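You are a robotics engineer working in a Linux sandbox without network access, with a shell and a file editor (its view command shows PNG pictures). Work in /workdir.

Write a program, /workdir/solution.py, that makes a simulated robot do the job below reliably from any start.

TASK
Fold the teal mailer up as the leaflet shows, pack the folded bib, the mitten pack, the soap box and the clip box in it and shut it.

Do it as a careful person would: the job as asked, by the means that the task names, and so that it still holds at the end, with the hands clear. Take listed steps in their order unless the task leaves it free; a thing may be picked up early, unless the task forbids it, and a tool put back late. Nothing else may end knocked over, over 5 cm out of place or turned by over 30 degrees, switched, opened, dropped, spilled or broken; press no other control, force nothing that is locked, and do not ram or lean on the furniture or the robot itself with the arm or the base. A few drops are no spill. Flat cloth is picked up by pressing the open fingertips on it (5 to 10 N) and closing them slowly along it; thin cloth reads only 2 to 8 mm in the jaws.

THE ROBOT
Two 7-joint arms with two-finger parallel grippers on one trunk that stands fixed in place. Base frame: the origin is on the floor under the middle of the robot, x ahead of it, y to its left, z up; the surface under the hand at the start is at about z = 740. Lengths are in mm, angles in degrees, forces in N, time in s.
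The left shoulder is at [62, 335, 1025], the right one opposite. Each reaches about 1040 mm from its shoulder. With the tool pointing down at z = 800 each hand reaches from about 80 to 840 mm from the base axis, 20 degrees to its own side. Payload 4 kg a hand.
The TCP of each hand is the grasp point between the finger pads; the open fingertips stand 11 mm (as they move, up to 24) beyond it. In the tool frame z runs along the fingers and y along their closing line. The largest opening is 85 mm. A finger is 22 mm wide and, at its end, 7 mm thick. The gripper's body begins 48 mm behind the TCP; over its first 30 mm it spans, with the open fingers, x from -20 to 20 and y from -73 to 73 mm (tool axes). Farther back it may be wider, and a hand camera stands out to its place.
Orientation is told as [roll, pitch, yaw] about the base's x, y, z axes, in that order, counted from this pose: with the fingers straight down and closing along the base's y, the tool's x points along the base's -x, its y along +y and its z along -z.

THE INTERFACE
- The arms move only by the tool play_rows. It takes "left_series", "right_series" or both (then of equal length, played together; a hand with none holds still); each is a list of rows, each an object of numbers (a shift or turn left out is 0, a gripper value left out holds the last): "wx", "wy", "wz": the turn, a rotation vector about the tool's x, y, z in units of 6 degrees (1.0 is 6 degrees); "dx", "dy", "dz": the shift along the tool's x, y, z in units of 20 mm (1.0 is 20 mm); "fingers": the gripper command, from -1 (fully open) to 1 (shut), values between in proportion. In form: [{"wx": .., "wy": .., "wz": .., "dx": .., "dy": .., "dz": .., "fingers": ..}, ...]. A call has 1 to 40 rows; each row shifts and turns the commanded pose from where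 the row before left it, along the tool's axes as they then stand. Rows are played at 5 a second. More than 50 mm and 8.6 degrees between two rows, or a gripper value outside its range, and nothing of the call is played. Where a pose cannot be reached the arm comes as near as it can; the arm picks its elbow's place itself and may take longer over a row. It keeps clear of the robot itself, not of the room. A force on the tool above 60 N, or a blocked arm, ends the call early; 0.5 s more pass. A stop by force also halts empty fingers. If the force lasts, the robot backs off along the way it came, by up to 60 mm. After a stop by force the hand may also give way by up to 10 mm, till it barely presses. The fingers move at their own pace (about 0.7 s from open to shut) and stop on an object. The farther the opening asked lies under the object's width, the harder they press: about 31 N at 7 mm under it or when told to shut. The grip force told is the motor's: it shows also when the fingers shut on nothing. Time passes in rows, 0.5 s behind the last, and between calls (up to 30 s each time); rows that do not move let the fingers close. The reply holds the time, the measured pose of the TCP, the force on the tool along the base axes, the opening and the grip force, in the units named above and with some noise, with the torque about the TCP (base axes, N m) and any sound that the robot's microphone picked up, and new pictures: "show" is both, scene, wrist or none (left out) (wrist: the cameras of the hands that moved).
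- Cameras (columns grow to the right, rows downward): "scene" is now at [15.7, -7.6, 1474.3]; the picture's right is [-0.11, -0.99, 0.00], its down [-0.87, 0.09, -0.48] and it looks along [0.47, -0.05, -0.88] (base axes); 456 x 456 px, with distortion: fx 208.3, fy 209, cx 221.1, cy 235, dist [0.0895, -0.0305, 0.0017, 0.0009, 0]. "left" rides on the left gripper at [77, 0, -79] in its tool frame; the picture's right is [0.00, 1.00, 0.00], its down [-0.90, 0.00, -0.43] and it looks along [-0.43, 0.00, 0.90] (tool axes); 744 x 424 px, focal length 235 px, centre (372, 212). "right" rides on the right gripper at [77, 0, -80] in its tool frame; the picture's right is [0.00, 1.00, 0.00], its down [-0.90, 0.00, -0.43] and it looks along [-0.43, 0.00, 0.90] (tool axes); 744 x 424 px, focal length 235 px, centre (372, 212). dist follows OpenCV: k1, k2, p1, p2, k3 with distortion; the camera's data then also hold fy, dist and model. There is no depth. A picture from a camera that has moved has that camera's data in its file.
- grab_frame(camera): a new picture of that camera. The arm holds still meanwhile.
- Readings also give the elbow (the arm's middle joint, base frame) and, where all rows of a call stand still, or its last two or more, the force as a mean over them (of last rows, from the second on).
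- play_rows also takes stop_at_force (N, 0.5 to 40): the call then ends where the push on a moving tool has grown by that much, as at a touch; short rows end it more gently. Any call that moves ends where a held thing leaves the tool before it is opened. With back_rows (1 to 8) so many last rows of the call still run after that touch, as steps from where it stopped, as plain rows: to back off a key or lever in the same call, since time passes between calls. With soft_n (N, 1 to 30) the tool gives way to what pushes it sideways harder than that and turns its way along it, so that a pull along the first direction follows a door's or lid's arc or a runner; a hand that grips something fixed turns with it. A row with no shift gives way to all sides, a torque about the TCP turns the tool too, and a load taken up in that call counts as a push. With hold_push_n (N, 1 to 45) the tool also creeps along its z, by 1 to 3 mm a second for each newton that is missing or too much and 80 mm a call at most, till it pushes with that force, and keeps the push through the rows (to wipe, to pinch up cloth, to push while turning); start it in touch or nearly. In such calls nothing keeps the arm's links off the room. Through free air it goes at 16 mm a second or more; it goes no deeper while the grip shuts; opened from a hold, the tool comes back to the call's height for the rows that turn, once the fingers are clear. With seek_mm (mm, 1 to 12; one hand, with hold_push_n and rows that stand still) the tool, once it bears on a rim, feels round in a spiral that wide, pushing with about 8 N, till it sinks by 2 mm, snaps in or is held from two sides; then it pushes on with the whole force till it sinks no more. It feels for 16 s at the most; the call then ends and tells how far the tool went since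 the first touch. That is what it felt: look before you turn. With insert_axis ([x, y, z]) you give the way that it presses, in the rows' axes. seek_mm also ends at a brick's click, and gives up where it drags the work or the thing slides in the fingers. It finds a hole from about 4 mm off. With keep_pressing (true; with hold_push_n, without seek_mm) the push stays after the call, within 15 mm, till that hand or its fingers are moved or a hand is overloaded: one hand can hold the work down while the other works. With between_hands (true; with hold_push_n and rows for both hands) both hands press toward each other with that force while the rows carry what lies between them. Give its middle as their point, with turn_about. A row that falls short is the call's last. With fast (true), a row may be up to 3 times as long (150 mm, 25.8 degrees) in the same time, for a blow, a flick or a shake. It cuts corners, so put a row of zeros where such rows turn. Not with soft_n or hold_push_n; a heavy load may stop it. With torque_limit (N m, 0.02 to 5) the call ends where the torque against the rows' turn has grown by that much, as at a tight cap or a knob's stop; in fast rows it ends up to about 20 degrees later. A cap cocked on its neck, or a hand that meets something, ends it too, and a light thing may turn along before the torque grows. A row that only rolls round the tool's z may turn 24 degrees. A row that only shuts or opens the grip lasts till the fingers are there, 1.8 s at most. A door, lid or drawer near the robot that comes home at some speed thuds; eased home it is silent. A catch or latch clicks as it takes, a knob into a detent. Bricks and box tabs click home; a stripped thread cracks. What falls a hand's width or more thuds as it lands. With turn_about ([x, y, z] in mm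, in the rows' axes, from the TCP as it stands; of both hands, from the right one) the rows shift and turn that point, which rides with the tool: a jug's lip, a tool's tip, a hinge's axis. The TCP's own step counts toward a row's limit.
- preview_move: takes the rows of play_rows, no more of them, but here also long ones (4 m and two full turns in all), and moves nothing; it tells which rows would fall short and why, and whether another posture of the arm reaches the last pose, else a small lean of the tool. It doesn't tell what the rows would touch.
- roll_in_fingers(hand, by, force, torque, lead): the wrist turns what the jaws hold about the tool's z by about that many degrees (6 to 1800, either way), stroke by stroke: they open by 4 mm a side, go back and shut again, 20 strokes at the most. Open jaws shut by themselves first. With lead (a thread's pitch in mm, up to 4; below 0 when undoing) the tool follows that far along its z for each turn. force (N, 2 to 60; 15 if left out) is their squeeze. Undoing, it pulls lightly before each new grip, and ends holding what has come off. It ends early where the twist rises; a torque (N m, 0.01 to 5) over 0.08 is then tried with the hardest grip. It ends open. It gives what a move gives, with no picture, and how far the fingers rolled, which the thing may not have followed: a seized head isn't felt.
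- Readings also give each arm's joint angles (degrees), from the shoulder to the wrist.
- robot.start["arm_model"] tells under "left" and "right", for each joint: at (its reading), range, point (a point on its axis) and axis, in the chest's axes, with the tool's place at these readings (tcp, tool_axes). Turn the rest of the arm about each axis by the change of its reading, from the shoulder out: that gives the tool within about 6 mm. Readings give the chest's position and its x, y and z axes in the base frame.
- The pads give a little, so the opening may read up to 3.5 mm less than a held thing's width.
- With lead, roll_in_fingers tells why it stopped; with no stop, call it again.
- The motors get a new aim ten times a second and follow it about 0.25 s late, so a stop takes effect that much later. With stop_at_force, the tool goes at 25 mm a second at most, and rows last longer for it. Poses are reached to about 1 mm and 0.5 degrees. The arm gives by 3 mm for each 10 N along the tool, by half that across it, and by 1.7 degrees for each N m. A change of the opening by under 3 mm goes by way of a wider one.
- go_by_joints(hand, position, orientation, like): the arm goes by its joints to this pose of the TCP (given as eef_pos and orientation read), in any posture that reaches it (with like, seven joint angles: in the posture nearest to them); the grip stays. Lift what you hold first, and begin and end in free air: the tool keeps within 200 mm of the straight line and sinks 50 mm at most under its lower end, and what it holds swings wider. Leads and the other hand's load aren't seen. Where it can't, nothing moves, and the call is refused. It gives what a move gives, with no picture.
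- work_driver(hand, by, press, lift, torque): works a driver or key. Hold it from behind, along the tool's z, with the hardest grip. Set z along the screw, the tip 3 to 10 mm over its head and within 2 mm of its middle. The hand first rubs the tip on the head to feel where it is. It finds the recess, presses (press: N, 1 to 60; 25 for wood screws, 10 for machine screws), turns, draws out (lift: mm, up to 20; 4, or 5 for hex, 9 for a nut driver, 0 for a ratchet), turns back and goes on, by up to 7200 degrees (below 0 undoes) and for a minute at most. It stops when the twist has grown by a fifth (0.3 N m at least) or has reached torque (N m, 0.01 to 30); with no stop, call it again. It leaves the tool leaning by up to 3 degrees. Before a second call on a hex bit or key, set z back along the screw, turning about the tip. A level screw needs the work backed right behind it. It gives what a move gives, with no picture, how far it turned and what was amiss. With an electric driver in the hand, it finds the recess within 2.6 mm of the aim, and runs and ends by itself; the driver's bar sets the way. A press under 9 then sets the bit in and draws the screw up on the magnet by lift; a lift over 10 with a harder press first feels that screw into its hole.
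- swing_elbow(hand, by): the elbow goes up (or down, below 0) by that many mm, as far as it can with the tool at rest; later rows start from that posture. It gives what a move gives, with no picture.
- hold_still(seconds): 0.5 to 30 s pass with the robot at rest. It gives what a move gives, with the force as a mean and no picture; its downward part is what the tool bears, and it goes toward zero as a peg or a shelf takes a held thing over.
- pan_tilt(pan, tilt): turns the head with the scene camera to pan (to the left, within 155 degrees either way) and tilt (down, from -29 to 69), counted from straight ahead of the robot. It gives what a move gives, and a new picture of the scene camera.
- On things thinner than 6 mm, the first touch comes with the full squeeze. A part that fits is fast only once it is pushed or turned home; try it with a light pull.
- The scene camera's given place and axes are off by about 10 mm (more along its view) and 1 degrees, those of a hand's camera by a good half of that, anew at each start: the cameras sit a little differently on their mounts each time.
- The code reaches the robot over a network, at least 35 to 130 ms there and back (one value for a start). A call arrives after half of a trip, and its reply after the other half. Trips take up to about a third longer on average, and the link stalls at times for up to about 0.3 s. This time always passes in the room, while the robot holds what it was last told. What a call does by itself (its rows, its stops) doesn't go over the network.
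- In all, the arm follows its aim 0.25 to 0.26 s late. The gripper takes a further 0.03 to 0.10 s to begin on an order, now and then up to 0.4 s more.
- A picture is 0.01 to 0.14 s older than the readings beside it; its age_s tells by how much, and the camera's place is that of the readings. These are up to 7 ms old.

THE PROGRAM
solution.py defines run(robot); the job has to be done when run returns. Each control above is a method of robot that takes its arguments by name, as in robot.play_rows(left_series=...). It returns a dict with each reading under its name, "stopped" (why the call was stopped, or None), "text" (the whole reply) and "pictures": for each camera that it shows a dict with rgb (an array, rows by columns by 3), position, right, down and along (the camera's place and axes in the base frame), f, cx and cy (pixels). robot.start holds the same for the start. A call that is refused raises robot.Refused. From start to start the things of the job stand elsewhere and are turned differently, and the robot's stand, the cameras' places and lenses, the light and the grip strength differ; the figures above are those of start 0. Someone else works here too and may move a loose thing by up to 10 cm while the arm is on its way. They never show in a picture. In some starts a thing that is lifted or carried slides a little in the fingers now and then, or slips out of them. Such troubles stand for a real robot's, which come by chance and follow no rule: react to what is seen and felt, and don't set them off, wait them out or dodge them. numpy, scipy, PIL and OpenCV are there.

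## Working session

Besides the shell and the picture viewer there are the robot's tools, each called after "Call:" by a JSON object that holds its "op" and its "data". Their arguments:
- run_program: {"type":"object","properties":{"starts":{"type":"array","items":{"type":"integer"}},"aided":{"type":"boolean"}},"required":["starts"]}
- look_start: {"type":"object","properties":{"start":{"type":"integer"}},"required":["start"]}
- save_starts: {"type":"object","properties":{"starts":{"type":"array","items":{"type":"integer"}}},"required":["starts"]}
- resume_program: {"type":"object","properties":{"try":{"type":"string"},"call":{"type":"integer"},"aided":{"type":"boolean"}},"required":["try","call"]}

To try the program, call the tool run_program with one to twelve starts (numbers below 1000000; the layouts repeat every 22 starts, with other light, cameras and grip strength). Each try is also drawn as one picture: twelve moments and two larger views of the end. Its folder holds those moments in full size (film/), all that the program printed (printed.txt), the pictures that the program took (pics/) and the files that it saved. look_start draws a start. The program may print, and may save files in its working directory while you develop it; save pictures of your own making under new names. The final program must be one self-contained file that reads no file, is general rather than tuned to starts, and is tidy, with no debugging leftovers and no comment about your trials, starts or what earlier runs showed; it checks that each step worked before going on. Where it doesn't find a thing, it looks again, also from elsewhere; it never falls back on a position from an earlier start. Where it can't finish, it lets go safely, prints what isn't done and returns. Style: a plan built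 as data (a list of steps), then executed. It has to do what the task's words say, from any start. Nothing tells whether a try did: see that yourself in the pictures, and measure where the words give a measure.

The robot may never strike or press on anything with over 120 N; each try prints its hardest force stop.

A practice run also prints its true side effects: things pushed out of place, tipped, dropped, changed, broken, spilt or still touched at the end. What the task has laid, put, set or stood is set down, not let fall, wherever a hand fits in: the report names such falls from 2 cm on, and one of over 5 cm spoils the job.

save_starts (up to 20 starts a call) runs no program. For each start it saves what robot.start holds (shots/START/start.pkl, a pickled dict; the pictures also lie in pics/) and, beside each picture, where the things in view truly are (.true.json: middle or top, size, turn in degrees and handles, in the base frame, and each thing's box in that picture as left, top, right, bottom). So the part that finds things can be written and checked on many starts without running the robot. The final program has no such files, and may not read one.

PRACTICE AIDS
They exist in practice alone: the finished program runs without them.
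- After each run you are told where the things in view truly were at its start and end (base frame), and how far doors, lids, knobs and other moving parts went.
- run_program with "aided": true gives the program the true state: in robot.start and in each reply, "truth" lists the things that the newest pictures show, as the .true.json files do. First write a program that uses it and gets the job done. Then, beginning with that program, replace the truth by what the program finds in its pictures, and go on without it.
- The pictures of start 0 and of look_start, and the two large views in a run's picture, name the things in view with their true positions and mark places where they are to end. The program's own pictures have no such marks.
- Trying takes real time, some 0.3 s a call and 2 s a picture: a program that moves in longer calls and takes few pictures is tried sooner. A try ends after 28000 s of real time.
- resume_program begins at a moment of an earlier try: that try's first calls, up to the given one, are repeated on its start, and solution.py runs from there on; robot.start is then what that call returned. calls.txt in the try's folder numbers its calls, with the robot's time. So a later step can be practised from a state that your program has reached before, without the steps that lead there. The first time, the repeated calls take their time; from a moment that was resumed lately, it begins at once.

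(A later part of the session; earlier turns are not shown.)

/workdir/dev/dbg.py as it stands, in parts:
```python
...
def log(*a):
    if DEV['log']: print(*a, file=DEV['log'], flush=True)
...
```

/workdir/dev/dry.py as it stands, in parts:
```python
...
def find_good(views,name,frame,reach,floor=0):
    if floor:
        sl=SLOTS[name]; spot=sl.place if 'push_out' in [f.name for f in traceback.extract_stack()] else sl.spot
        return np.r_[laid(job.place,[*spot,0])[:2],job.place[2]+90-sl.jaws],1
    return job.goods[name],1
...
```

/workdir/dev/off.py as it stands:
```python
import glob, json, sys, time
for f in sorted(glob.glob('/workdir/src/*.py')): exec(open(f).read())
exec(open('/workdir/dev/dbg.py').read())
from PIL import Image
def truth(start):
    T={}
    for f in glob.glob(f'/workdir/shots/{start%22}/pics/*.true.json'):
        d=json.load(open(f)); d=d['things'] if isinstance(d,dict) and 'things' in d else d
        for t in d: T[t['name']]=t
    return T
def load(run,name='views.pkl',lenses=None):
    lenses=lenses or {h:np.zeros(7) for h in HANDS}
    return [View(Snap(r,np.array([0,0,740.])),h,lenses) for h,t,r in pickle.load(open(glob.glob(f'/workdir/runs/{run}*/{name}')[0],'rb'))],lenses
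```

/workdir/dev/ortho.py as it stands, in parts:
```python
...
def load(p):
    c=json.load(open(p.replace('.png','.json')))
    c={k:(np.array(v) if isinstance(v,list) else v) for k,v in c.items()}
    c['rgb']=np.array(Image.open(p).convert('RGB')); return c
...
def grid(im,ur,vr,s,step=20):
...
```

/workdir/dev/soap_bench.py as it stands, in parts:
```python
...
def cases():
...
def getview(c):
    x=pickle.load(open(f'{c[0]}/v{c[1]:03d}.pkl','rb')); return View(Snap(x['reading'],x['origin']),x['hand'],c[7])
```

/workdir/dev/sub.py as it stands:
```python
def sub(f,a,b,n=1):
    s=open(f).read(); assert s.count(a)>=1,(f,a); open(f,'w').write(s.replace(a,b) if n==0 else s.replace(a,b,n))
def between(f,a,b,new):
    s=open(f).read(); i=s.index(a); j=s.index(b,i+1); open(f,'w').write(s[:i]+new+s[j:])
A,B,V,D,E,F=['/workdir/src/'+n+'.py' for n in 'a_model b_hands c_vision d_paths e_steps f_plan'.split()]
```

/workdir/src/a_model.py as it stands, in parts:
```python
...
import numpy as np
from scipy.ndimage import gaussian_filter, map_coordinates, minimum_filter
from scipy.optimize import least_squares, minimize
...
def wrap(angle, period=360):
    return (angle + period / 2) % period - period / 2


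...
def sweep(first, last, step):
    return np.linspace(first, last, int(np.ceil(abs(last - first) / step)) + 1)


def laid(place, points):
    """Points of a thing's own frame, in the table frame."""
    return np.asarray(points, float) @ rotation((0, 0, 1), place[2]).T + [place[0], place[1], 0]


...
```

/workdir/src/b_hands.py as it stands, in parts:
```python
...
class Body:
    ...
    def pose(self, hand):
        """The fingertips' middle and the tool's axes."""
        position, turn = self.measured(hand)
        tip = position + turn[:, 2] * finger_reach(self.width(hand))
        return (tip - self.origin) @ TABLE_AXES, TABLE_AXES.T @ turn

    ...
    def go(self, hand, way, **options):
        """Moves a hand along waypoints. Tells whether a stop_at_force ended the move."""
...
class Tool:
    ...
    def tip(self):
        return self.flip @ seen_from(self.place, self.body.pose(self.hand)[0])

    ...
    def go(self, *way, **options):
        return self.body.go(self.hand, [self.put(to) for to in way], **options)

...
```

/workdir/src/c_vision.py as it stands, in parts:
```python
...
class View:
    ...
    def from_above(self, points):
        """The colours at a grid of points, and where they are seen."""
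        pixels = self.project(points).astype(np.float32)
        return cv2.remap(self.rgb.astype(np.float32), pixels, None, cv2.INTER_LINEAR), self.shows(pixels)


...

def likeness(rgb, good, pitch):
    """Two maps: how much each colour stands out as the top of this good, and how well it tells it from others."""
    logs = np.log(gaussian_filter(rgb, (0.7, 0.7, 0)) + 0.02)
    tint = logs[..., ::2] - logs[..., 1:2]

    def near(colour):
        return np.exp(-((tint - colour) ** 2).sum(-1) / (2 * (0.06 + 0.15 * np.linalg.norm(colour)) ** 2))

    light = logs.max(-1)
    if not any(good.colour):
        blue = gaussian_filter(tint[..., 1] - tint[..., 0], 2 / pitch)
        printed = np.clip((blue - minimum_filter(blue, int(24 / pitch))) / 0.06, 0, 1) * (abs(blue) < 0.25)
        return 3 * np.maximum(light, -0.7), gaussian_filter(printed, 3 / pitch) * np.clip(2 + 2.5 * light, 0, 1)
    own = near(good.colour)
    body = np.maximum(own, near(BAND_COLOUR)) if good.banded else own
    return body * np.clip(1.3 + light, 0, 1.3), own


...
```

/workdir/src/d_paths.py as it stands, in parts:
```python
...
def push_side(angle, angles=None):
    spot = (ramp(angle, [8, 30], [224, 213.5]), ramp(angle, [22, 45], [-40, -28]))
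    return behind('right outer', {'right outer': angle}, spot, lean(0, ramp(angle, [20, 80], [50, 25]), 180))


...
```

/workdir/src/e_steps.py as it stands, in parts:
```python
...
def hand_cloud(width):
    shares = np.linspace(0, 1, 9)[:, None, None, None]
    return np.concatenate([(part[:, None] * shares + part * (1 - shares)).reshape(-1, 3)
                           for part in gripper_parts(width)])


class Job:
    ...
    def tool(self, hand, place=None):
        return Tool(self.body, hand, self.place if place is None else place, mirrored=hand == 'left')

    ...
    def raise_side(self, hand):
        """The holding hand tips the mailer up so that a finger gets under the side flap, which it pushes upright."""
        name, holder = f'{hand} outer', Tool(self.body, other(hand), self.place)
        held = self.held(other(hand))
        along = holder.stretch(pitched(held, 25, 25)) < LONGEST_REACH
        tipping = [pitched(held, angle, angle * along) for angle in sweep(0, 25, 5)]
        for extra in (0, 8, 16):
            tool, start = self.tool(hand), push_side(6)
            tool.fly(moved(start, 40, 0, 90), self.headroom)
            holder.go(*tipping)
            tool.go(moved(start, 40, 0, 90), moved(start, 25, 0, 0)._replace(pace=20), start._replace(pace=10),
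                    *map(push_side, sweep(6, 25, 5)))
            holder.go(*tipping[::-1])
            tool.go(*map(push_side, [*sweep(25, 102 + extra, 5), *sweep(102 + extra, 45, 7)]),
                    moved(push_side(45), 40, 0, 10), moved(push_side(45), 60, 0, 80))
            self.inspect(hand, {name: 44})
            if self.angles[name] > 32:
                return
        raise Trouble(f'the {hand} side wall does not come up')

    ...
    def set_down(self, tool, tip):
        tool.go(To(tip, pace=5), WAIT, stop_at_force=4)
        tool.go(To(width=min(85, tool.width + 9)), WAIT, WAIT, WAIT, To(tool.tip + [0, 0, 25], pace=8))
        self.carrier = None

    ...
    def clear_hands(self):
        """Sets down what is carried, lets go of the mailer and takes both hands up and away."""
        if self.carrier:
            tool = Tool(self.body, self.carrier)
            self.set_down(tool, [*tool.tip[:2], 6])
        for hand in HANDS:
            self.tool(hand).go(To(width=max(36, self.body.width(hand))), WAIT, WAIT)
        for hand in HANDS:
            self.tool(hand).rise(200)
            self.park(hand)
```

View /workdir/pics/soap.png

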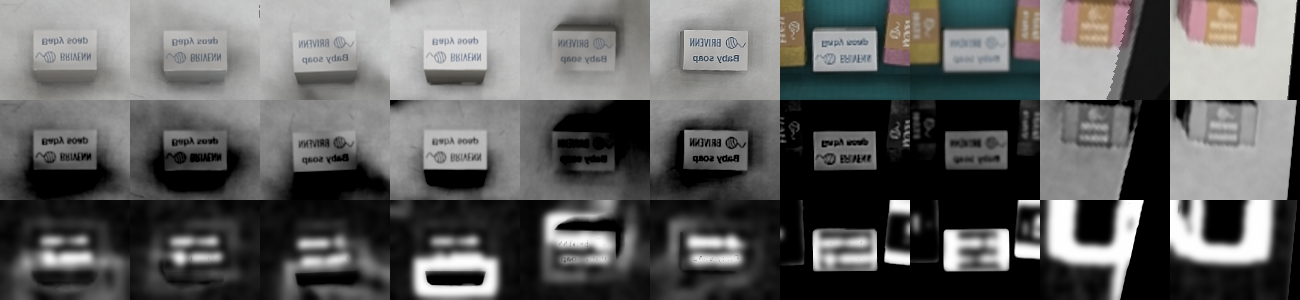

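```bash
cd /workdir; cat > dev/sb2.py <<'P'
exec(open('/workdir/dev/soap_bench.py').read())
from scipy.ndimage import white_tophat, black_tophat
old=likeness
def make(scale, blur, dark=None, size=24):
    def f(rgb, good, pitch):
        logs = np.log(gaussian_filter(rgb, (0.7, 0.7, 0)) + 0.02)
        light=logs.max(-1)
        blue = gaussian_filter(logs[...,2]-logs[...,0], 2 / pitch)
        printed = np.clip(white_tophat(blue, int(size / pitch)) / scale, 0, 1) * (abs(blue) < 0.25)
        if dark: printed*=np.clip(black_tophat(gaussian_filter(logs[...,0],2/pitch), int(size/pitch))/dark,0,1)
        return 3 * np.maximum(light, -0.7), gaussian_filter(printed, blur / pitch) * np.clip(2 + 2.5 * light, 0, 1)
    return f
variants={'old':old,'th06':make(.06,3),'th04':make(.04,3),'th04d':make(.04,3,0.08)}
cs=cases(); print(len(cs))
part=int(sys.argv[1]); res=[]
for c in cs[part::2]:
    v=getview(c); row={}
    for k,f in variants.items():
        likeness=f
        p,s=find_good([v],'soap box',c[4],c[5],c[6])
        ok=p is not None and np.hypot(*(p-c[3])[:2])<15 and abs(wrap(p[2]-c[3][2],180))<12
        row[k]=(ok,s,p)
    res.append((c,row))
pickle.dump(res,open(f'/tmp/sb{part}.pkl','wb'))
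P
export OMP_NUM_THREADS=1; time (python dev/sb2.py 0 & python dev/sb2.py 1; wait)
cat > dev/sb2r.py <<'P'
import pickle, numpy as np
res=sum((pickle.load(open(f'/tmp/sb{i}.pkl','rb')) for i in (0,1)),[])
for k in res[0][1]:
    for kind in ('survey','pre','box'):
        t=sorted(r[k][1] for c,r in res if c[2]==kind and r[k][0]); f=sorted(r[k][1] for c,r in res if c[2]==kind and not r[k][0])
        print(k,kind,len(t),'true',np.round(t[:6],2),np.round(np.median(t),2),'false',len(f),np.round(f[-6:],2))
P
python dev/sb2r.py
```

```text
203
203
old survey 71 true [0.27 0.28 0.28 0.29 0.3  0.3 ] 0.41 false 75 [0.2  0.2  0.21 0.23 0.3  0.31]
old pre 32 true [0.21 0.23 0.26 0.26 0.27 0.27] 0.33 false 0 []
old box 25 true [0.62 0.63 0.64 0.64 0.64 0.66] 0.68 false 0 []
th06 survey 70 true [0.17 0.2  0.2  0.21 0.22 0.22] 0.32 false 76 [0.08 0.08 0.09 0.1  0.12 0.13]
th06 pre 32 true [0.16 0.17 0.2  0.2  0.2  0.2 ] 0.27 false 0 []
th06 box 25 true [0.5  0.54 0.55 0.55 0.56 0.56] 0.61 false 0 []
th04 survey 70 true [0.23 0.26 0.27 0.27 0.28 0.29] 0.4 false 76 [0.11 0.11 0.11 0.15 0.17 0.17]
th04 pre 32 true [0.21 0.22 0.25 0.26 0.26 0.26] 0.33 false 0 []
th04 box 25 true [0.62 0.67 0.67 0.68 0.68 0.68] 0.71 false 0 []
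th04d survey 70 true [0.21 0.24 0.25 0.25 0.26 0.26] 0.36 false 76 [0.07 0.08 0.08 0.09 0.13 0.15]
th04d pre 32 true [0.18 0.19 0.19 0.22 0.22 0.23] 0.3 false 0 []
th04d box 25 true [0.55 0.58 0.6  0.6  0.6  0.6 ] 0.64 false 0 []
real	3m0.562s
user	5m56.399s
sys	0m0.410s
```

```bash
cd /workdir; cat > /tmp/v.py <<'P'
exec(open('/workdir/dev/soap_bench.py').read())
res=sum((pickle.load(open(f'/tmp/sb{i}.pkl','rb')) for i in (0,1)),[])
k='th04'
f=sorted([(r[k][1],c,r[k][2]) for c,r in res if not r[k][0] and r[k][2] is not None],key=lambda x:-x[0])[:10]
t=sorted([(r[k][1],c,r[k][2]) for c,r in res if r[k][0]],key=lambda x:x[0])[:10]
rows=[]
for L in (f,t):
    ims=[]
    for s,c,p in L:
        v=getview(c); rgb,seen=v.from_above(laid(p,grid(np.arange(-65,65.),np.arange(50,-50.,-1),18)))
        ims.append(np.clip(rgb*190,0,255).astype(np.uint8)); print(round(s,2),c[0][-14:],c[1],c[2],np.round(p),np.round(c[3]))
    rows.append(np.hstack(ims))
Image.fromarray(np.vstack(rows)).save('pics/soap2.png')
P
python /tmp/v.py
```

```text
0.17 ns/080_start76 4 survey [-278.  524.   54.] [479. 655. 152.]
0.17 ns/081_start90 3 survey [234. 773.   3.] [232. 781. 165.]
0.15 ns/071_start69 20 survey [691. 201. -50.] [693. 205. 118.]
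0.11 ns/081_start82 7 survey [294. 673.  65.] [301. 661. -57.]
0.11 ns/081_start85 8 survey [-232.  961.   66.] [314. 506.  88.]
0.11 ns/080_start76 3 survey [470. 657.  66.] [479. 655. 152.]
0.1 ns/071_start70 8 survey [475. 519.  -0.] [457. 503.  59.]
0.09 ns/080_start72 8 survey [-224.  908.  142.] [220. 455. -43.]
0.09 ns/071_start25 7 survey [414. 896. -13.] [693. 205. 118.]
0.08 ns/081_start83 4 survey [ 26. 941. 111.] [ 379.  670. -154.]
0.21 s/081_start135 426 pre [691. 204. 119.] [690. 204. 119.]
0.22 ns/071_start67 345 pre [260. 564.  61.] [260. 565.  61.]
0.23 ns/081_start82 3 survey [301. 666. 122.] [301. 661. -57.]
0.25 ns/080_start71 348 pre [336. 733.  77.] [336. 733.  76.]
0.26 ns/081_start83 439 pre [380. 671.  24.] [380. 671.  24.]
0.26 ns/080_start71 337 pre [287. 751.  78.] [288. 751.  79.]
0.26 ns/081_start90 368 pre [231. 781. 166.] [231. 781. 166.]
0.26 ns/080_start74 3 survey [395. 600.  -2.] [396. 599.  -4.]
0.27 ns/080_start81 332 pre [336. 569. 142.] [336. 569. 142.]
0.27 ns/080_start71 353 pre [335. 730.  77.] [336. 730.  77.]
```

View /workdir/pics/soap2.png

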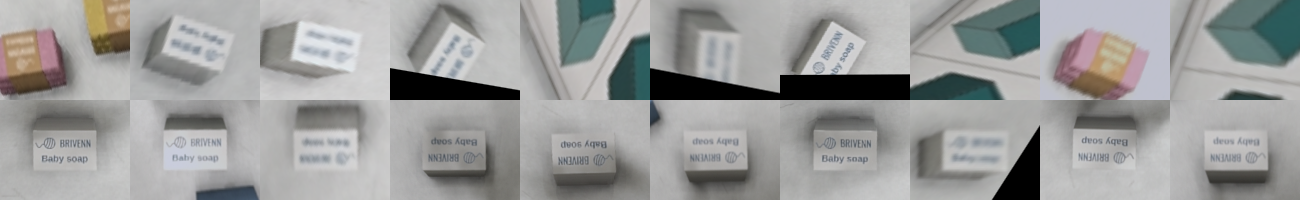

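```bash
cd /workdir; sed -i "s/^variants=.*/variants={'th03d04':make(.03,3,0.04),'th025d05':make(.025,3,0.05),'th03d04s30':make(.03,3,0.04,30)}/" dev/sb2.py; export OMP_NUM_THREADS=1; time (python dev/sb2.py 0 & python dev/sb2.py 1; wait); python dev/sb2r.py; sed -i "s/k='th04'/k='th03d04'/" /tmp/v.py; python /tmp/v.py
```

```text
203
203
th03d04 survey 70 true [0.25 0.27 0.29 0.29 0.3  0.3 ] 0.41 false 76 [0.1  0.1  0.11 0.12 0.17 0.18]
th03d04 pre 32 true [0.22 0.23 0.24 0.26 0.26 0.27] 0.34 false 0 []
th03d04 box 25 true [0.64 0.69 0.69 0.7  0.7  0.7 ] 0.72 false 0 []
th025d05 survey 70 true [0.26 0.27 0.28 0.29 0.3  0.31] 0.42 false 76 [0.1  0.1  0.11 0.12 0.18 0.18]
th025d05 pre 32 true [0.22 0.24 0.25 0.27 0.27 0.27] 0.34 false 0 []
th025d05 box 25 true [0.65 0.7  0.7  0.7  0.7  0.7 ] 0.72 false 0 []
th03d04s30 survey 70 true [0.28 0.29 0.29 0.31 0.31 0.32] 0.44 false 76 [0.13 0.14 0.14 0.2  0.2  0.22]
th03d04s30 pre 32 true [0.22 0.25 0.27 0.27 0.27 0.28] 0.35 false 0 []
th03d04s30 box 25 true [0.65 0.69 0.7  0.7  0.7  0.71] 0.73 false 0 []
0.18 ns/081_start90 3 survey [234. 773.   3.] [232. 781. 165.]
0.17 ns/071_start69 20 survey [691. 201. -50.] [693. 205. 118.]
0.12 ns/081_start82 7 survey [294. 672.  62.] [301. 661. -57.]
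0.11 ns/080_start76 3 survey [470. 657.  66.] [479. 655. 152.]
0.1 ns/080_start76 4 survey [-277.  534.  122.] [479. 655. 152.]
0.1 ns/071_start70 8 survey [475. 519.  -0.] [457. 503.  59.]
0.08 ns/081_start85 8 survey [325. 519.  -0.] [314. 506.  88.]
0.07 ns/080_start72 8 survey [-224.  898.   68.] [220. 455. -43.]
0.06 ns/080_start73 3 survey [-42. 909. 175.] [410. 561. 102.]
0.06 ns/081_start92 8 survey [474. 521.   0.] [457. 503.  59.]
0.22 s/081_start135 426 pre [691. 205. 118.] [690. 204. 119.]
0.23 ns/071_start67 345 pre [260. 565.  61.] [260. 565.  61.]
0.24 ns/081_start83 439 pre [380. 670.  23.] [380. 671.  24.]
0.25 ns/081_start82 3 survey [301. 666. 122.] [301. 661. -57.]
0.26 ns/080_start71 348 pre [335. 732.  77.] [336. 733.  76.]
0.26 ns/080_start71 337 pre [288. 751.  79.] [288. 751.  79.]
0.27 ns/080_start79 3 survey [379. 555.  29.] [378. 555.  21.]
0.27 ns/081_start90 368 pre [231. 781. 166.] [231. 781. 166.]
0.28 ns/071_start68 348 pre [232. 780. 165.] [232. 780. 165.]
0.28 ns/080_start71 353 pre [335. 730.  77.] [336. 730.  77.]
real	1m53.694s
user	3m37.151s
sys	0m0.386s
```

```bash
cd /workdir; cat > /tmp/e.py <<'P'
exec(open('dev/sub.py').read())
sub(A,"from scipy.ndimage import gaussian_filter, map_coordinates, minimum_filter","from scipy.ndimage import black_tophat, gaussian_filter, map_coordinates, white_tophat")
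sub(V,"""        blue = gaussian_filter(tint[..., 1] - tint[..., 0], 2 / pitch)
        printed = np.clip((blue - minimum_filter(blue, int(24 / pitch))) / 0.06, 0, 1) * (abs(blue) < 0.25)
        return 3 * np.maximum(light, -0.7), gaussian_filter(printed, 3 / pitch) * np.clip(2 + 2.5 * light, 0, 1)
""","""        return 3 * np.maximum(light, -0.7), lettering(logs, pitch) * np.clip(2 + 2.5 * light, 0, 1)
""")
sub(V,"def likeness(rgb, good, pitch):",'''def lettering(logs, pitch):
    """From 0 to 1, where small marks are both bluer and darker than the white around them."""
    red, _, blue = np.moveaxis(gaussian_filter(logs, (2 / pitch, 2 / pitch, 0)), -1, 0)
    bluer, darker = white_tophat(blue - red, int(24 / pitch)) / 0.03, black_tophat(red, int(24 / pitch)) / 0.04
    return gaussian_filter(np.minimum(bluer, 1) * np.minimum(darker, 1) * (abs(blue - red) < 0.25), 3 / pitch)


def likeness(rgb, good, pitch):''')
sub(E,"push_side(6)","push_side(10)")
sub(E,"sweep(6, 25, 5)","sweep(10, 25, 5)")
sub(E,"""            self.set_down(tool, [*tool.tip[:2], 6])
""","""            self.set_down(tool, [*tool.tip[:2], 6])
        for hand, grip in self.grips.items():
            self.body.go(hand, [grip._replace(tip=[*self.body.pose(hand)[0][:2], grip.tip[2]])], stop_at_force=8)
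""")
P
python /tmp/e.py; python dev/dry.py 19 420 | grep -B1 LOW | head -40; python - <<'P'
exec(open('/workdir/dev/off.py').read())
for a in (6,8,10,12,15,20,25):
    to=push_side(a); c=to.tip+hand_cloud(0)@to.turn.T
    print(a,np.round(to.tip,1),round(c[:,2].min(),1))
P
```

```text
2 slide the blank to the table edge [-16. 575. -27.] [-40. 503.   0.] [-40. 510.   0.] {'folded bib': array([-438.,  603., -175.]), 'mitten pack': array([-301.,  714.,  173.]), 'soap box': array([314., 506.,  88.]), 'clip box': array([236., 581., -16.])}
    LOW come_down/touch 1 [ 2.5 61.5 81.5 10.5]
    LOW come_down/touch 1 [ 2.5 61.5 81.5 10.5]
    LOW come_down/touch 1 [ 2.5 61.5 81.5 10.5]
--
4 crease the front and back walls [-40. 503.   0.]
    LOW come_down/touch 1 [-0.4 47.6 52.4  6.3]
    LOW crease_walls/seize_front_edge 7 [-16.5  36.4  63.7  -9.6]
    LOW crease_walls/unpin 1 [ 3.4 51.4 56.2 10.1]
    LOW come_down/touch 1 [ 2.5 61.5 81.5 10.5]
--
11 raise the right side wall [-40. 510.   0.]
    LOW raise_side 5 [ 3.  22.6 26.2  5. ]
--
13 raise the left side wall [-40. 510.   0.]
    LOW raise_side 5 [ 3.  22.6 26.2  5. ]
6 [224.4 -40.    3.5] -5.7
8 [224.3 -40.    7.5] -1.6
10 [223.1 -40.   11.4] 2.2
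12 [221.8 -40.   15.2] 6.0
15 [219.6 -40.   20.7] 11.5
20 [215.3 -40.   29.6] 20.4
25 [210.4 -38.4  38.1] 29.2
```

```bash
cd /workdir; cat src/*.py > solution.py; cp solution.py keep/v6.py; python -c "
import runpy; runpy.run_path('solution.py')"; awk 'length>120' solution.py | wc -l; python -m pyflakes solution.py 2>&1 | head
```

```text
0
python3.13: No module named pyflakes
```

Call:
{"op": "run_program", "data": {"starts": [93,94,95,96,97,98,99,100,101,102,107,157]}}

```text
start 93: the program ran to its end; ended at 1614 s after 515 calls; force stops 0; side effects: none; picture: runs/082_start93/film.png
truly, at the start (base frame, mm): teal mailer middle [511.0, 45.0, 741.0], turned -79.0 degrees; folded bib middle [766.0, 286.0, 748.0], turned -63.0 degrees; teal mailer inside top [515.0, 46.0, 743.0], turned -79.0 degrees; mitten pack middle [704.0, 449.0, 748.0], turned -52.0 degrees; soap box middle [754.0, -278.0, 749.0], turned 170.0 degrees; clip box middle [668.0, -199.0, 748.0], turned -65.0 degrees; teal mailer left inner wall middle [472.0, 246.0, 741.0], turned to 0.0 degrees (shut 90.0, open 0.0); teal mailer left wall top middle [478.0, 212.0, 741.0], turned to 0.0 degrees (shut 90.0, open 0.0); teal mailer left back ear middle [576.0, 187.0, 741.0], turned to 0.0 degrees (shut 90.0, open 0.0); teal mailer left outer wall middle [485.0, 178.0, 741.0], turned to -0.0 degrees (shut 90.0, open 0.0); teal mailer right front ear middle [447.0, -97.0, 741.0], turned to -0.0 degrees (shut 90.0, open 0.0); teal mailer left lid wing middle [669.0, 194.0, 741.0], turned to 0.0 degrees (shut 90.0, open 0.0); teal mailer right outer wall middle [537.0, -87.0, 741.0], turned to -0.0 degrees (shut 90.0, open 0.0); teal mailer right wall top middle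 [544.0, -121.0, 741.0], turned to 0.0 degrees (shut 90.0, open 0.0); teal mailer right inner wall middle [551.0, -155.0, 741.0], turned to 0.0 degrees (shut 90.0, open 0.0); teal mailer front wall middle [421.0, 28.0, 741.0], turned to 0.0 degrees (shut 90.0, open 0.0)
truly, at the end (base frame, mm): teal mailer middle [518.0, 53.0, 741.0], turned -90.0 degrees; folded bib middle [531.0, 112.0, 751.0], turned -6.0 degrees; teal mailer inside top [522.0, 53.0, 743.0], turned -90.0 degrees; mitten pack middle [523.0, -10.0, 751.0], turned -176.0 degrees; soap box middle [548.0, 50.0, 752.0], turned 90.0 degrees; clip box middle [501.0, 53.0, 751.0], turned 90.0 degrees; teal mailer left wall top middle [518.0, 153.0, 805.0], turned to 89.3 degrees (shut 90.0, open 0.0); teal mailer right wall top middle [519.0, -47.0, 804.0], turned to 90.6 degrees (shut 90.0, open 0.0); teal mailer left outer wall middle [518.0, 156.0, 773.0], turned to 89.6 degrees (shut 90.0, open 0.0); teal mailer right outer wall middle [519.0, -51.0, 773.0], turned to 89.6 degrees (shut 90.0, open 0.0); teal mailer left lid wing middle [518.0, 143.0, 779.0], turned to 95.2 degrees (shut 90.0, open 0.0); teal mailer left inner wall middle [518.0, 149.0, 774.0], turned to 90.0 degrees (shut 90.0, open 0.0); teal mailer right lid wing middle [519.0, -38.0, 779.0], turned to 92.7 degrees (shut 90.0, open 0.0); teal mailer right inner wall middle [519.0, -44.0, 773.0], turned to 88.7 degrees (shut 90.0, open 0.0); teal mailer right front ear middle [484.0, -48.0, 773.0], turned to 89.5 degrees (shut 90.0, open 0.0); teal mailer lid middle [518.0, 53.0, 802.0], turned to 90.9 degrees (shut 90.0, open 0.0)
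truly, parts that move: teal mailer left inner wall turns from 90 (shut) to 0 (open) degrees: 0 at the start, 0 to 109.5 on the way, 90 at the end; teal mailer left wall top turns from 90 (shut) to 0 (open) degrees: 0 at the start, -0.5 to 98.9 on the way, 89.3 at the end; teal mailer left back ear turns from 90 (shut) to 0 (open) degrees: 0 at the start, -27.8 to 143.2 on the way, 89.5 at the end; teal mailer left outer wall turns from 90 (shut) to 0 (open) degrees: -0 at the start, -0.1 to 90.4 on the way, 89.6 at the end; teal mailer right front ear turns from 90 (shut) to 0 (open) degrees: -0 at the start, -0 to 151.3 on the way, 89.5 at the end; teal mailer left lid wing turns from 90 (shut) to 0 (open) degrees: 0 at the start, 0 to 161.4 on the way, 95.2 at the end; teal mailer right outer wall turns from 90 (shut) to 0 (open) degrees: -0 at the start, -0 to 90 on the way, 89.6 at the end; teal mailer right wall top turns from 90 (shut) to 0 (open) degrees: 0 at the start, 0 to 98.6 on the way, 90.6 at the end
The mailer is folded, packed and shut.

start 94: the program ran to its end; ended at 1661 s after 597 calls; force stops 0; side effects: none; picture: runs/082_start94/film.png
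truly, at the start (base frame, mm): teal mailer middle [534.0, 91.0, 741.0], turned -103.0 degrees; folded bib middle [658.0, 369.0, 748.0], turned 20.0 degrees; teal mailer inside top [538.0, 90.0, 743.0], turned -103.0 degrees; mitten pack middle [471.0, 342.0, 748.0], turned 137.0 degrees; soap box middle [455.0, -220.0, 749.0], turned -133.0 degrees; clip box middle [757.0, -150.0, 748.0], turned 120.0 degrees; teal mailer right inner wall middle [487.0, -108.0, 741.0], turned to 0.0 degrees (shut 90.0, open 0.0); teal mailer right wall top middle [495.0, -75.0, 741.0], turned to 0.0 degrees (shut 90.0, open 0.0); teal mailer right outer wall middle [503.0, -41.0, 741.0], turned to -0.0 degrees (shut 90.0, open 0.0); teal mailer right back ear middle [593.0, -54.0, 741.0], turned to 0.0 degrees (shut 90.0, open 0.0); teal mailer right front ear middle [416.0, -12.0, 741.0], turned to -0.0 degrees (shut 90.0, open 0.0); teal mailer right lid wing middle [686.0, -64.0, 741.0], turned to 0.0 degrees (shut 90.0, open 0.0); teal mailer back wall middle [624.0, 70.0, 741.0], turned to -0.0 degrees (shut 90.0, open 0.0); teal mailer left front ear middle [475.0, 235.0, 741.0], turned to -0.0 degrees (shut 90.0, open 0.0); teal mailer left inner wall middle [581.0, 289.0, 741.0], turned to 0.0 degrees (shut 90.0, open 0.0); teal mailer left wall top middle [573.0, 256.0, 741.0], turned to 0.0 degrees (shut 90.0, open 0.0)
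truly, at the end (base frame, mm): teal mailer middle [519.0, -9.0, 741.0], turned -92.0 degrees; folded bib middle [528.0, 51.0, 751.0], turned 173.0 degrees; teal mailer inside top [523.0, -10.0, 743.0], turned -92.0 degrees; mitten pack middle [525.0, -71.0, 751.0], turned 2.0 degrees; soap box middle [551.0, -10.0, 752.0], turned -93.0 degrees; clip box middle [501.0, -9.0, 751.0], turned 87.0 degrees; teal mailer left wall top middle [523.0, 91.0, 805.0], turned to 89.9 degrees (shut 90.0, open 0.0); teal mailer right wall top middle [515.0, -110.0, 804.0], turned to 90.9 degrees (shut 90.0, open 0.0); teal mailer left outer wall middle [523.0, 94.0, 773.0], turned to 89.6 degrees (shut 90.0, open 0.0); teal mailer right outer wall middle [514.0, -113.0, 773.0], turned to 89.6 degrees (shut 90.0, open 0.0); teal mailer left lid wing middle [523.0, 81.0, 779.0], turned to 93.1 degrees (shut 90.0, open 0.0); teal mailer right front ear middle [479.0, -108.0, 773.0], turned to 89.5 degrees (shut 90.0, open 0.0); teal mailer right lid wing middle [515.0, -99.0, 779.0], turned to 95.4 degrees (shut 90.0, open 0.0); teal mailer right inner wall middle [515.0, -106.0, 773.0], turned to 88.5 degrees (shut 90.0, open 0.0); blue plug middle [582.0, -555.0, 746.0], turned -90.0 degrees; teal mailer lid middle [519.0, -9.0, 802.0], turned to 91.0 degrees (shut 90.0, open 0.0)
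truly, parts that move: teal mailer right inner wall turns from 90 (shut) to 0 (open) degrees: 0 at the start, 0 to 109.2 on the way, 88.5 at the end; teal mailer right wall top turns from 90 (shut) to 0 (open) degrees: 0 at the start, -0.1 to 99.4 on the way, 90.9 at the end; teal mailer right outer wall turns from 90 (shut) to 0 (open) degrees: -0 at the start, -0 to 90.4 on the way, 89.6 at the end; teal mailer right back ear turns from 90 (shut) to 0 (open) degrees: 0 at the start, -38.7 to 152.8 on the way, 89.5 at the end; teal mailer right front ear turns from 90 (shut) to 0 (open) degrees: -0 at the start, -0 to 151.2 on the way, 89.5 at the end; teal mailer right lid wing turns from 90 (shut) to 0 (open) degrees: 0 at the start, 0 to 160.3 on the way, 95.4 at the end; teal mailer back wall turns from 90 (shut) to 0 (open) degrees: -0 at the start, -0 to 150.5 on the way, 91.2 at the end; teal mailer left front ear turns from 90 (shut) to 0 (open) degrees: -0 at the start, -0 to 149.7 on the way, 89.5 at the end
The mailer is folded, packed and shut.

start 95: the program ran to its end; ended at 1465 s after 500 calls; force stops 0; side effects: none; picture: runs/082_start95/film.png
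truly, at the start (base frame, mm): teal mailer middle [571.0, -49.0, 741.0], turned -113.0 degrees; folded bib middle [800.0, 93.0, 748.0], turned -18.0 degrees; teal mailer inside top [575.0, -51.0, 743.0], turned -113.0 degrees; mitten pack middle [685.0, 249.0, 748.0], turned -63.0 degrees; soap box middle [561.0, -410.0, 749.0], turned 12.0 degrees; clip box middle [728.0, -416.0, 748.0], turned 45.0 degrees; teal mailer right inner wall middle [492.0, -237.0, 741.0], turned to 0.0 degrees (shut 90.0, open 0.0); teal mailer right wall top middle [506.0, -206.0, 741.0], turned to 0.0 degrees (shut 90.0, open 0.0); teal mailer right outer wall middle [519.0, -174.0, 741.0], turned to -0.0 degrees (shut 90.0, open 0.0); teal mailer right front ear middle [439.0, -131.0, 741.0], turned to -0.0 degrees (shut 90.0, open 0.0); teal mailer right back ear middle [606.0, -201.0, 741.0], turned to 0.0 degrees (shut 90.0, open 0.0); teal mailer right lid wing middle [696.0, -226.0, 741.0], turned to 0.0 degrees (shut 90.0, open 0.0); teal mailer front wall middle [486.0, -14.0, 741.0], turned to 0.0 degrees (shut 90.0, open 0.0); teal mailer back wall middle [656.0, -85.0, 741.0], turned to -0.0 degrees (shut 90.0, open 0.0); teal mailer lid middle [740.0, -119.0, 741.0], turned to -0.0 degrees (shut 90.0, open 0.0); fabric swatch middle [725.0, 624.0, 753.0], turned -90.0 degrees
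truly, at the end (base frame, mm): teal mailer middle [516.0, -49.0, 741.0], turned -90.0 degrees; folded bib middle [526.0, 9.0, 751.0], turned -5.0 degrees; teal mailer inside top [520.0, -49.0, 743.0], turned -90.0 degrees; mitten pack middle [522.0, -112.0, 751.0], turned -174.0 degrees; soap box middle [545.0, -48.0, 752.0], turned 88.0 degrees; clip box middle [499.0, -49.0, 751.0], turned 90.0 degrees; teal mailer left wall top middle [516.0, 51.0, 804.0], turned to 93.0 degrees (shut 90.0, open 0.0); teal mailer right wall top middle [517.0, -150.0, 804.0], turned to 92.0 degrees (shut 90.0, open 0.0); teal mailer left outer wall middle [516.0, 54.0, 773.0], turned to 89.6 degrees (shut 90.0, open 0.0); teal mailer right outer wall middle [517.0, -153.0, 773.0], turned to 89.6 degrees (shut 90.0, open 0.0); teal mailer left lid wing middle [516.0, 41.0, 779.0], turned to 95.2 degrees (shut 90.0, open 0.0); teal mailer left inner wall middle [516.0, 47.0, 773.0], turned to 86.4 degrees (shut 90.0, open 0.0); teal mailer right lid wing middle [517.0, -140.0, 779.0], turned to 93.7 degrees (shut 90.0, open 0.0); teal mailer right front ear middle [482.0, -150.0, 773.0], turned to 89.5 degrees (shut 90.0, open 0.0); teal mailer right inner wall middle [517.0, -146.0, 773.0], turned to 87.4 degrees (shut 90.0, open 0.0); teal mailer lid middle [517.0, -49.0, 802.0], turned to 90.9 degrees (shut 90.0, open 0.0)
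truly, parts that move: teal mailer right inner wall turns from 90 (shut) to 0 (open) degrees: 0 at the start, 0 to 99.1 on the way, 87.4 at the end; teal mailer right wall top turns from 90 (shut) to 0 (open) degrees: 0 at the start, 0 to 99.5 on the way, 92 at the end; teal mailer right outer wall turns from 90 (shut) to 0 (open) degrees: -0 at the start, -0 to 90.4 on the way, 89.6 at the end; teal mailer right front ear turns from 90 (shut) to 0 (open) degrees: -0 at the start, -0 to 151.9 on the way, 89.5 at the end; teal mailer right back ear turns from 90 (shut) to 0 (open) degrees: 0 at the start, -52.9 to 151.8 on the way, 89.5 at the end; teal mailer right lid wing turns from 90 (shut) to 0 (open) degrees: 0 at the start, 0 to 160.3 on the way, 93.7 at the end; teal mailer front wall turns from 90 (shut) to 0 (open) degrees: 0 at the start, 0 to 90.1 on the way, 86.6 at the end; teal mailer back wall turns from 90 (shut) to 0 (open) degrees: -0 at the start, -0 to 154.3 on the way, 91.2 at the end
The mailer is folded, packed and shut.

start 96: the program ran to its end; ended at 1571 s after 525 calls; force stops 0; side effects: none; picture: runs/082_start96/film.png
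truly, at the start (base frame, mm): teal mailer middle [610.0, -25.0, 741.0], turned -86.0 degrees; folded bib middle [503.0, 356.0, 748.0], turned -126.0 degrees; teal mailer inside top [614.0, -25.0, 743.0], turned -86.0 degrees; mitten pack middle [809.0, 230.0, 748.0], turned -75.0 degrees; soap box middle [599.0, -396.0, 749.0], turned -94.0 degrees; clip box middle [498.0, -325.0, 748.0], turned -127.0 degrees; teal mailer right front ear middle [528.0, -158.0, 741.0], turned to -0.0 degrees (shut 90.0, open 0.0); teal mailer right inner wall middle [624.0, -229.0, 741.0], turned to 0.0 degrees (shut 90.0, open 0.0); teal mailer right wall top middle [621.0, -195.0, 741.0], turned to 0.0 degrees (shut 90.0, open 0.0); teal mailer right outer wall middle [619.0, -160.0, 741.0], turned to -0.0 degrees (shut 90.0, open 0.0); teal mailer left front ear middle [511.0, 95.0, 741.0], turned to -0.0 degrees (shut 90.0, open 0.0); teal mailer left wall top middle [598.0, 144.0, 741.0], turned to 0.0 degrees (shut 90.0, open 0.0); teal mailer front wall middle [518.0, -31.0, 741.0], turned to 0.0 degrees (shut 90.0, open 0.0); teal mailer left inner wall middle [596.0, 178.0, 741.0], turned to 0.0 degrees (shut 90.0, open 0.0); teal mailer left outer wall middle [601.0, 109.0, 741.0], turned to -0.0 degrees (shut 90.0, open 0.0); teal mailer right back ear middle [709.0, -146.0, 741.0], turned to 0.0 degrees (shut 90.0, open 0.0)
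truly, at the end (base frame, mm): teal mailer middle [521.0, -5.0, 741.0], turned -92.0 degrees; folded bib middle [530.0, 55.0, 751.0], turned 172.0 degrees; teal mailer inside top [525.0, -5.0, 743.0], turned -92.0 degrees; mitten pack middle [524.0, -63.0, 751.0], turned -2.0 degrees; soap box middle [553.0, -6.0, 752.0], turned 88.0 degrees; clip box middle [505.0, -5.0, 751.0], turned -92.0 degrees; teal mailer left wall top middle [525.0, 95.0, 805.0], turned to 88.9 degrees (shut 90.0, open 0.0); teal mailer right wall top middle [518.0, -105.0, 804.0], turned to 92.7 degrees (shut 90.0, open 0.0); teal mailer left outer wall middle [525.0, 99.0, 773.0], turned to 89.6 degrees (shut 90.0, open 0.0); teal mailer right outer wall middle [518.0, -108.0, 773.0], turned to 89.6 degrees (shut 90.0, open 0.0); teal mailer right lid wing middle [518.0, -96.0, 779.0], turned to 91.1 degrees (shut 90.0, open 0.0); teal mailer right front ear middle [482.0, -104.0, 774.0], turned to 89.5 degrees (shut 90.0, open 0.0); teal mailer left lid wing middle [525.0, 85.0, 779.0], turned to 94.6 degrees (shut 90.0, open 0.0); teal mailer left inner wall middle [524.0, 92.0, 774.0], turned to 90.4 degrees (shut 90.0, open 0.0); teal mailer right inner wall middle [518.0, -101.0, 773.0], turned to 86.6 degrees (shut 90.0, open 0.0); teal mailer lid middle [521.0, -5.0, 802.0], turned to 91.0 degrees (shut 90.0, open 0.0)
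truly, parts that move: teal mailer right front ear turns from 90 (shut) to 0 (open) degrees: -0 at the start, -0 to 157 on the way, 89.5 at the end; teal mailer right inner wall turns from 90 (shut) to 0 (open) degrees: 0 at the start, 0 to 99.6 on the way, 86.6 at the end; teal mailer right wall top turns from 90 (shut) to 0 (open) degrees: 0 at the start, -0.1 to 99.3 on the way, 92.7 at the end; teal mailer right outer wall turns from 90 (shut) to 0 (open) degrees: -0 at the start, -0 to 90.4 on the way, 89.6 at the end; teal mailer left front ear turns from 90 (shut) to 0 (open) degrees: -0 at the start, -0 to 146.8 on the way, 89.5 at the end; teal mailer left wall top turns from 90 (shut) to 0 (open) degrees: 0 at the start, -0.5 to 99.4 on the way, 88.9 at the end; teal mailer front wall turns from 90 (shut) to 0 (open) degrees: 0 at the start, 0 to 89.9 on the way, 85 at the end; teal mailer left inner wall turns from 90 (shut) to 0 (open) degrees: 0 at the start, 0 to 109.6 on the way, 90.4 at the end
The mailer is folded, packed and shut.

start 97: the program ran to its end; ended at 1717 s after 603 calls; force stops 0; side effects: none; picture: runs/082_start97/film.png
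truly, at the start (base frame, mm): teal mailer middle [573.0, 102.0, 741.0], turned -76.0 degrees; folded bib middle [653.0, 400.0, 748.0], turned 82.0 degrees; teal mailer inside top [576.0, 103.0, 743.0], turned -76.0 degrees; mitten pack middle [759.0, 367.0, 748.0], turned -27.0 degrees; soap box middle [555.0, -213.0, 749.0], turned -55.0 degrees; clip box middle [758.0, -184.0, 748.0], turned 171.0 degrees; teal mailer right front ear middle [516.0, -43.0, 741.0], turned to -0.0 degrees (shut 90.0, open 0.0); teal mailer right inner wall middle [623.0, -95.0, 741.0], turned to 0.0 degrees (shut 90.0, open 0.0); teal mailer left inner wall middle [522.0, 300.0, 741.0], turned to 0.0 degrees (shut 90.0, open 0.0); teal mailer right wall top middle [615.0, -62.0, 741.0], turned to 0.0 degrees (shut 90.0, open 0.0); teal mailer left wall top middle [530.0, 267.0, 741.0], turned to 0.0 degrees (shut 90.0, open 0.0); teal mailer right outer wall middle [606.0, -28.0, 741.0], turned to -0.0 degrees (shut 90.0, open 0.0); teal mailer left back ear middle [629.0, 248.0, 741.0], turned to 0.0 degrees (shut 90.0, open 0.0); teal mailer left outer wall middle [539.0, 233.0, 741.0], turned to -0.0 degrees (shut 90.0, open 0.0); teal mailer left lid wing middle [721.0, 260.0, 741.0], turned to 0.0 degrees (shut 90.0, open 0.0); teal mailer left front ear middle [453.0, 202.0, 741.0], turned to -0.0 degrees (shut 90.0, open 0.0)
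truly, at the end (base frame, mm): teal mailer middle [515.0, -14.0, 741.0], turned -93.0 degrees; folded bib middle [530.0, 46.0, 751.0], turned -8.0 degrees; teal mailer inside top [519.0, -14.0, 743.0], turned -93.0 degrees; mitten pack middle [533.0, -76.0, 751.0], turned 4.0 degrees; soap box middle [545.0, -14.0, 752.0], turned -93.0 degrees; clip box middle [498.0, -12.0, 751.0], turned 86.0 degrees; teal mailer right wall top middle [510.0, -114.0, 804.0], turned to 91.6 degrees (shut 90.0, open 0.0); teal mailer left wall top middle [520.0, 86.0, 804.0], turned to 90.5 degrees (shut 90.0, open 0.0); teal mailer right lid wing middle [507.0, -103.0, 791.0], turned to 95.2 degrees (shut 90.0, open 0.0); teal mailer left lid wing middle [516.0, 76.0, 791.0], turned to 94.7 degrees (shut 90.0, open 0.0); teal mailer right outer wall middle [510.0, -117.0, 773.0], turned to 89.6 degrees (shut 90.0, open 0.0); teal mailer left outer wall middle [520.0, 90.0, 773.0], turned to 89.6 degrees (shut 90.0, open 0.0); teal mailer right front ear middle [474.0, -112.0, 774.0], turned to 89.5 degrees (shut 90.0, open 0.0); teal mailer right inner wall middle [510.0, -110.0, 773.0], turned to 87.7 degrees (shut 90.0, open 0.0); teal mailer left inner wall middle [519.0, 83.0, 773.0], turned to 88.8 degrees (shut 90.0, open 0.0); teal mailer lid middle [516.0, -14.0, 814.0], turned to 79.7 degrees (shut 90.0, open 0.0)
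truly, parts that move: teal mailer right front ear turns from 90 (shut) to 0 (open) degrees: -0 at the start, -0 to 153.6 on the way, 89.5 at the end; teal mailer right inner wall turns from 90 (shut) to 0 (open) degrees: 0 at the start, 0 to 109.4 on the way, 87.7 at the end; teal mailer left inner wall turns from 90 (shut) to 0 (open) degrees: 0 at the start, 0 to 108.4 on the way, 88.8 at the end; teal mailer right wall top turns from 90 (shut) to 0 (open) degrees: 0 at the start, 0 to 99.1 on the way, 91.6 at the end; teal mailer left wall top turns from 90 (shut) to 0 (open) degrees: 0 at the start, -0.4 to 99.1 on the way, 90.5 at the end; teal mailer right outer wall turns from 90 (shut) to 0 (open) degrees: -0 at the start, -0 to 90.3 on the way, 89.6 at the end; teal mailer left back ear turns from 90 (shut) to 0 (open) degrees: 0 at the start, -39.7 to 141.5 on the way, 89.5 at the end; teal mailer left outer wall turns from 90 (shut) to 0 (open) degrees: -0 at the start, -0 to 90.4 on the way, 89.6 at the end
Could not shut the lid: the lid stands ajar.
Not done: shut the lid

start 98: the program ran to its end; ended at 1465 s after 486 calls; force stops 0; side effects: none; picture: runs/082_start98/film.png
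truly, at the start (base frame, mm): teal mailer middle [591.0, -21.0, 741.0], turned -81.0 degrees; folded bib middle [596.0, 281.0, 748.0], turned 155.0 degrees; teal mailer inside top [595.0, -21.0, 743.0], turned -81.0 degrees; mitten pack middle [490.0, 304.0, 748.0], turned 153.0 degrees; soap box middle [655.0, -479.0, 749.0], turned 62.0 degrees; clip box middle [655.0, -354.0, 748.0], turned 122.0 degrees; teal mailer right front ear middle [521.0, -161.0, 741.0], turned to -0.0 degrees (shut 90.0, open 0.0); teal mailer right inner wall middle [623.0, -223.0, 741.0], turned to 0.0 degrees (shut 90.0, open 0.0); teal mailer right wall top middle [618.0, -189.0, 741.0], turned to 0.0 degrees (shut 90.0, open 0.0); teal mailer left inner wall middle [560.0, 180.0, 741.0], turned to 0.0 degrees (shut 90.0, open 0.0); teal mailer right outer wall middle [612.0, -155.0, 741.0], turned to -0.0 degrees (shut 90.0, open 0.0); teal mailer left wall top middle [565.0, 147.0, 741.0], turned to 0.0 degrees (shut 90.0, open 0.0); teal mailer left outer wall middle [570.0, 112.0, 741.0], turned to -0.0 degrees (shut 90.0, open 0.0); teal mailer left front ear middle [482.0, 90.0, 741.0], turned to -0.0 degrees (shut 90.0, open 0.0); teal mailer front wall middle [501.0, -35.0, 741.0], turned to 0.0 degrees (shut 90.0, open 0.0); teal mailer left back ear middle [661.0, 118.0, 741.0], turned to 0.0 degrees (shut 90.0, open 0.0)
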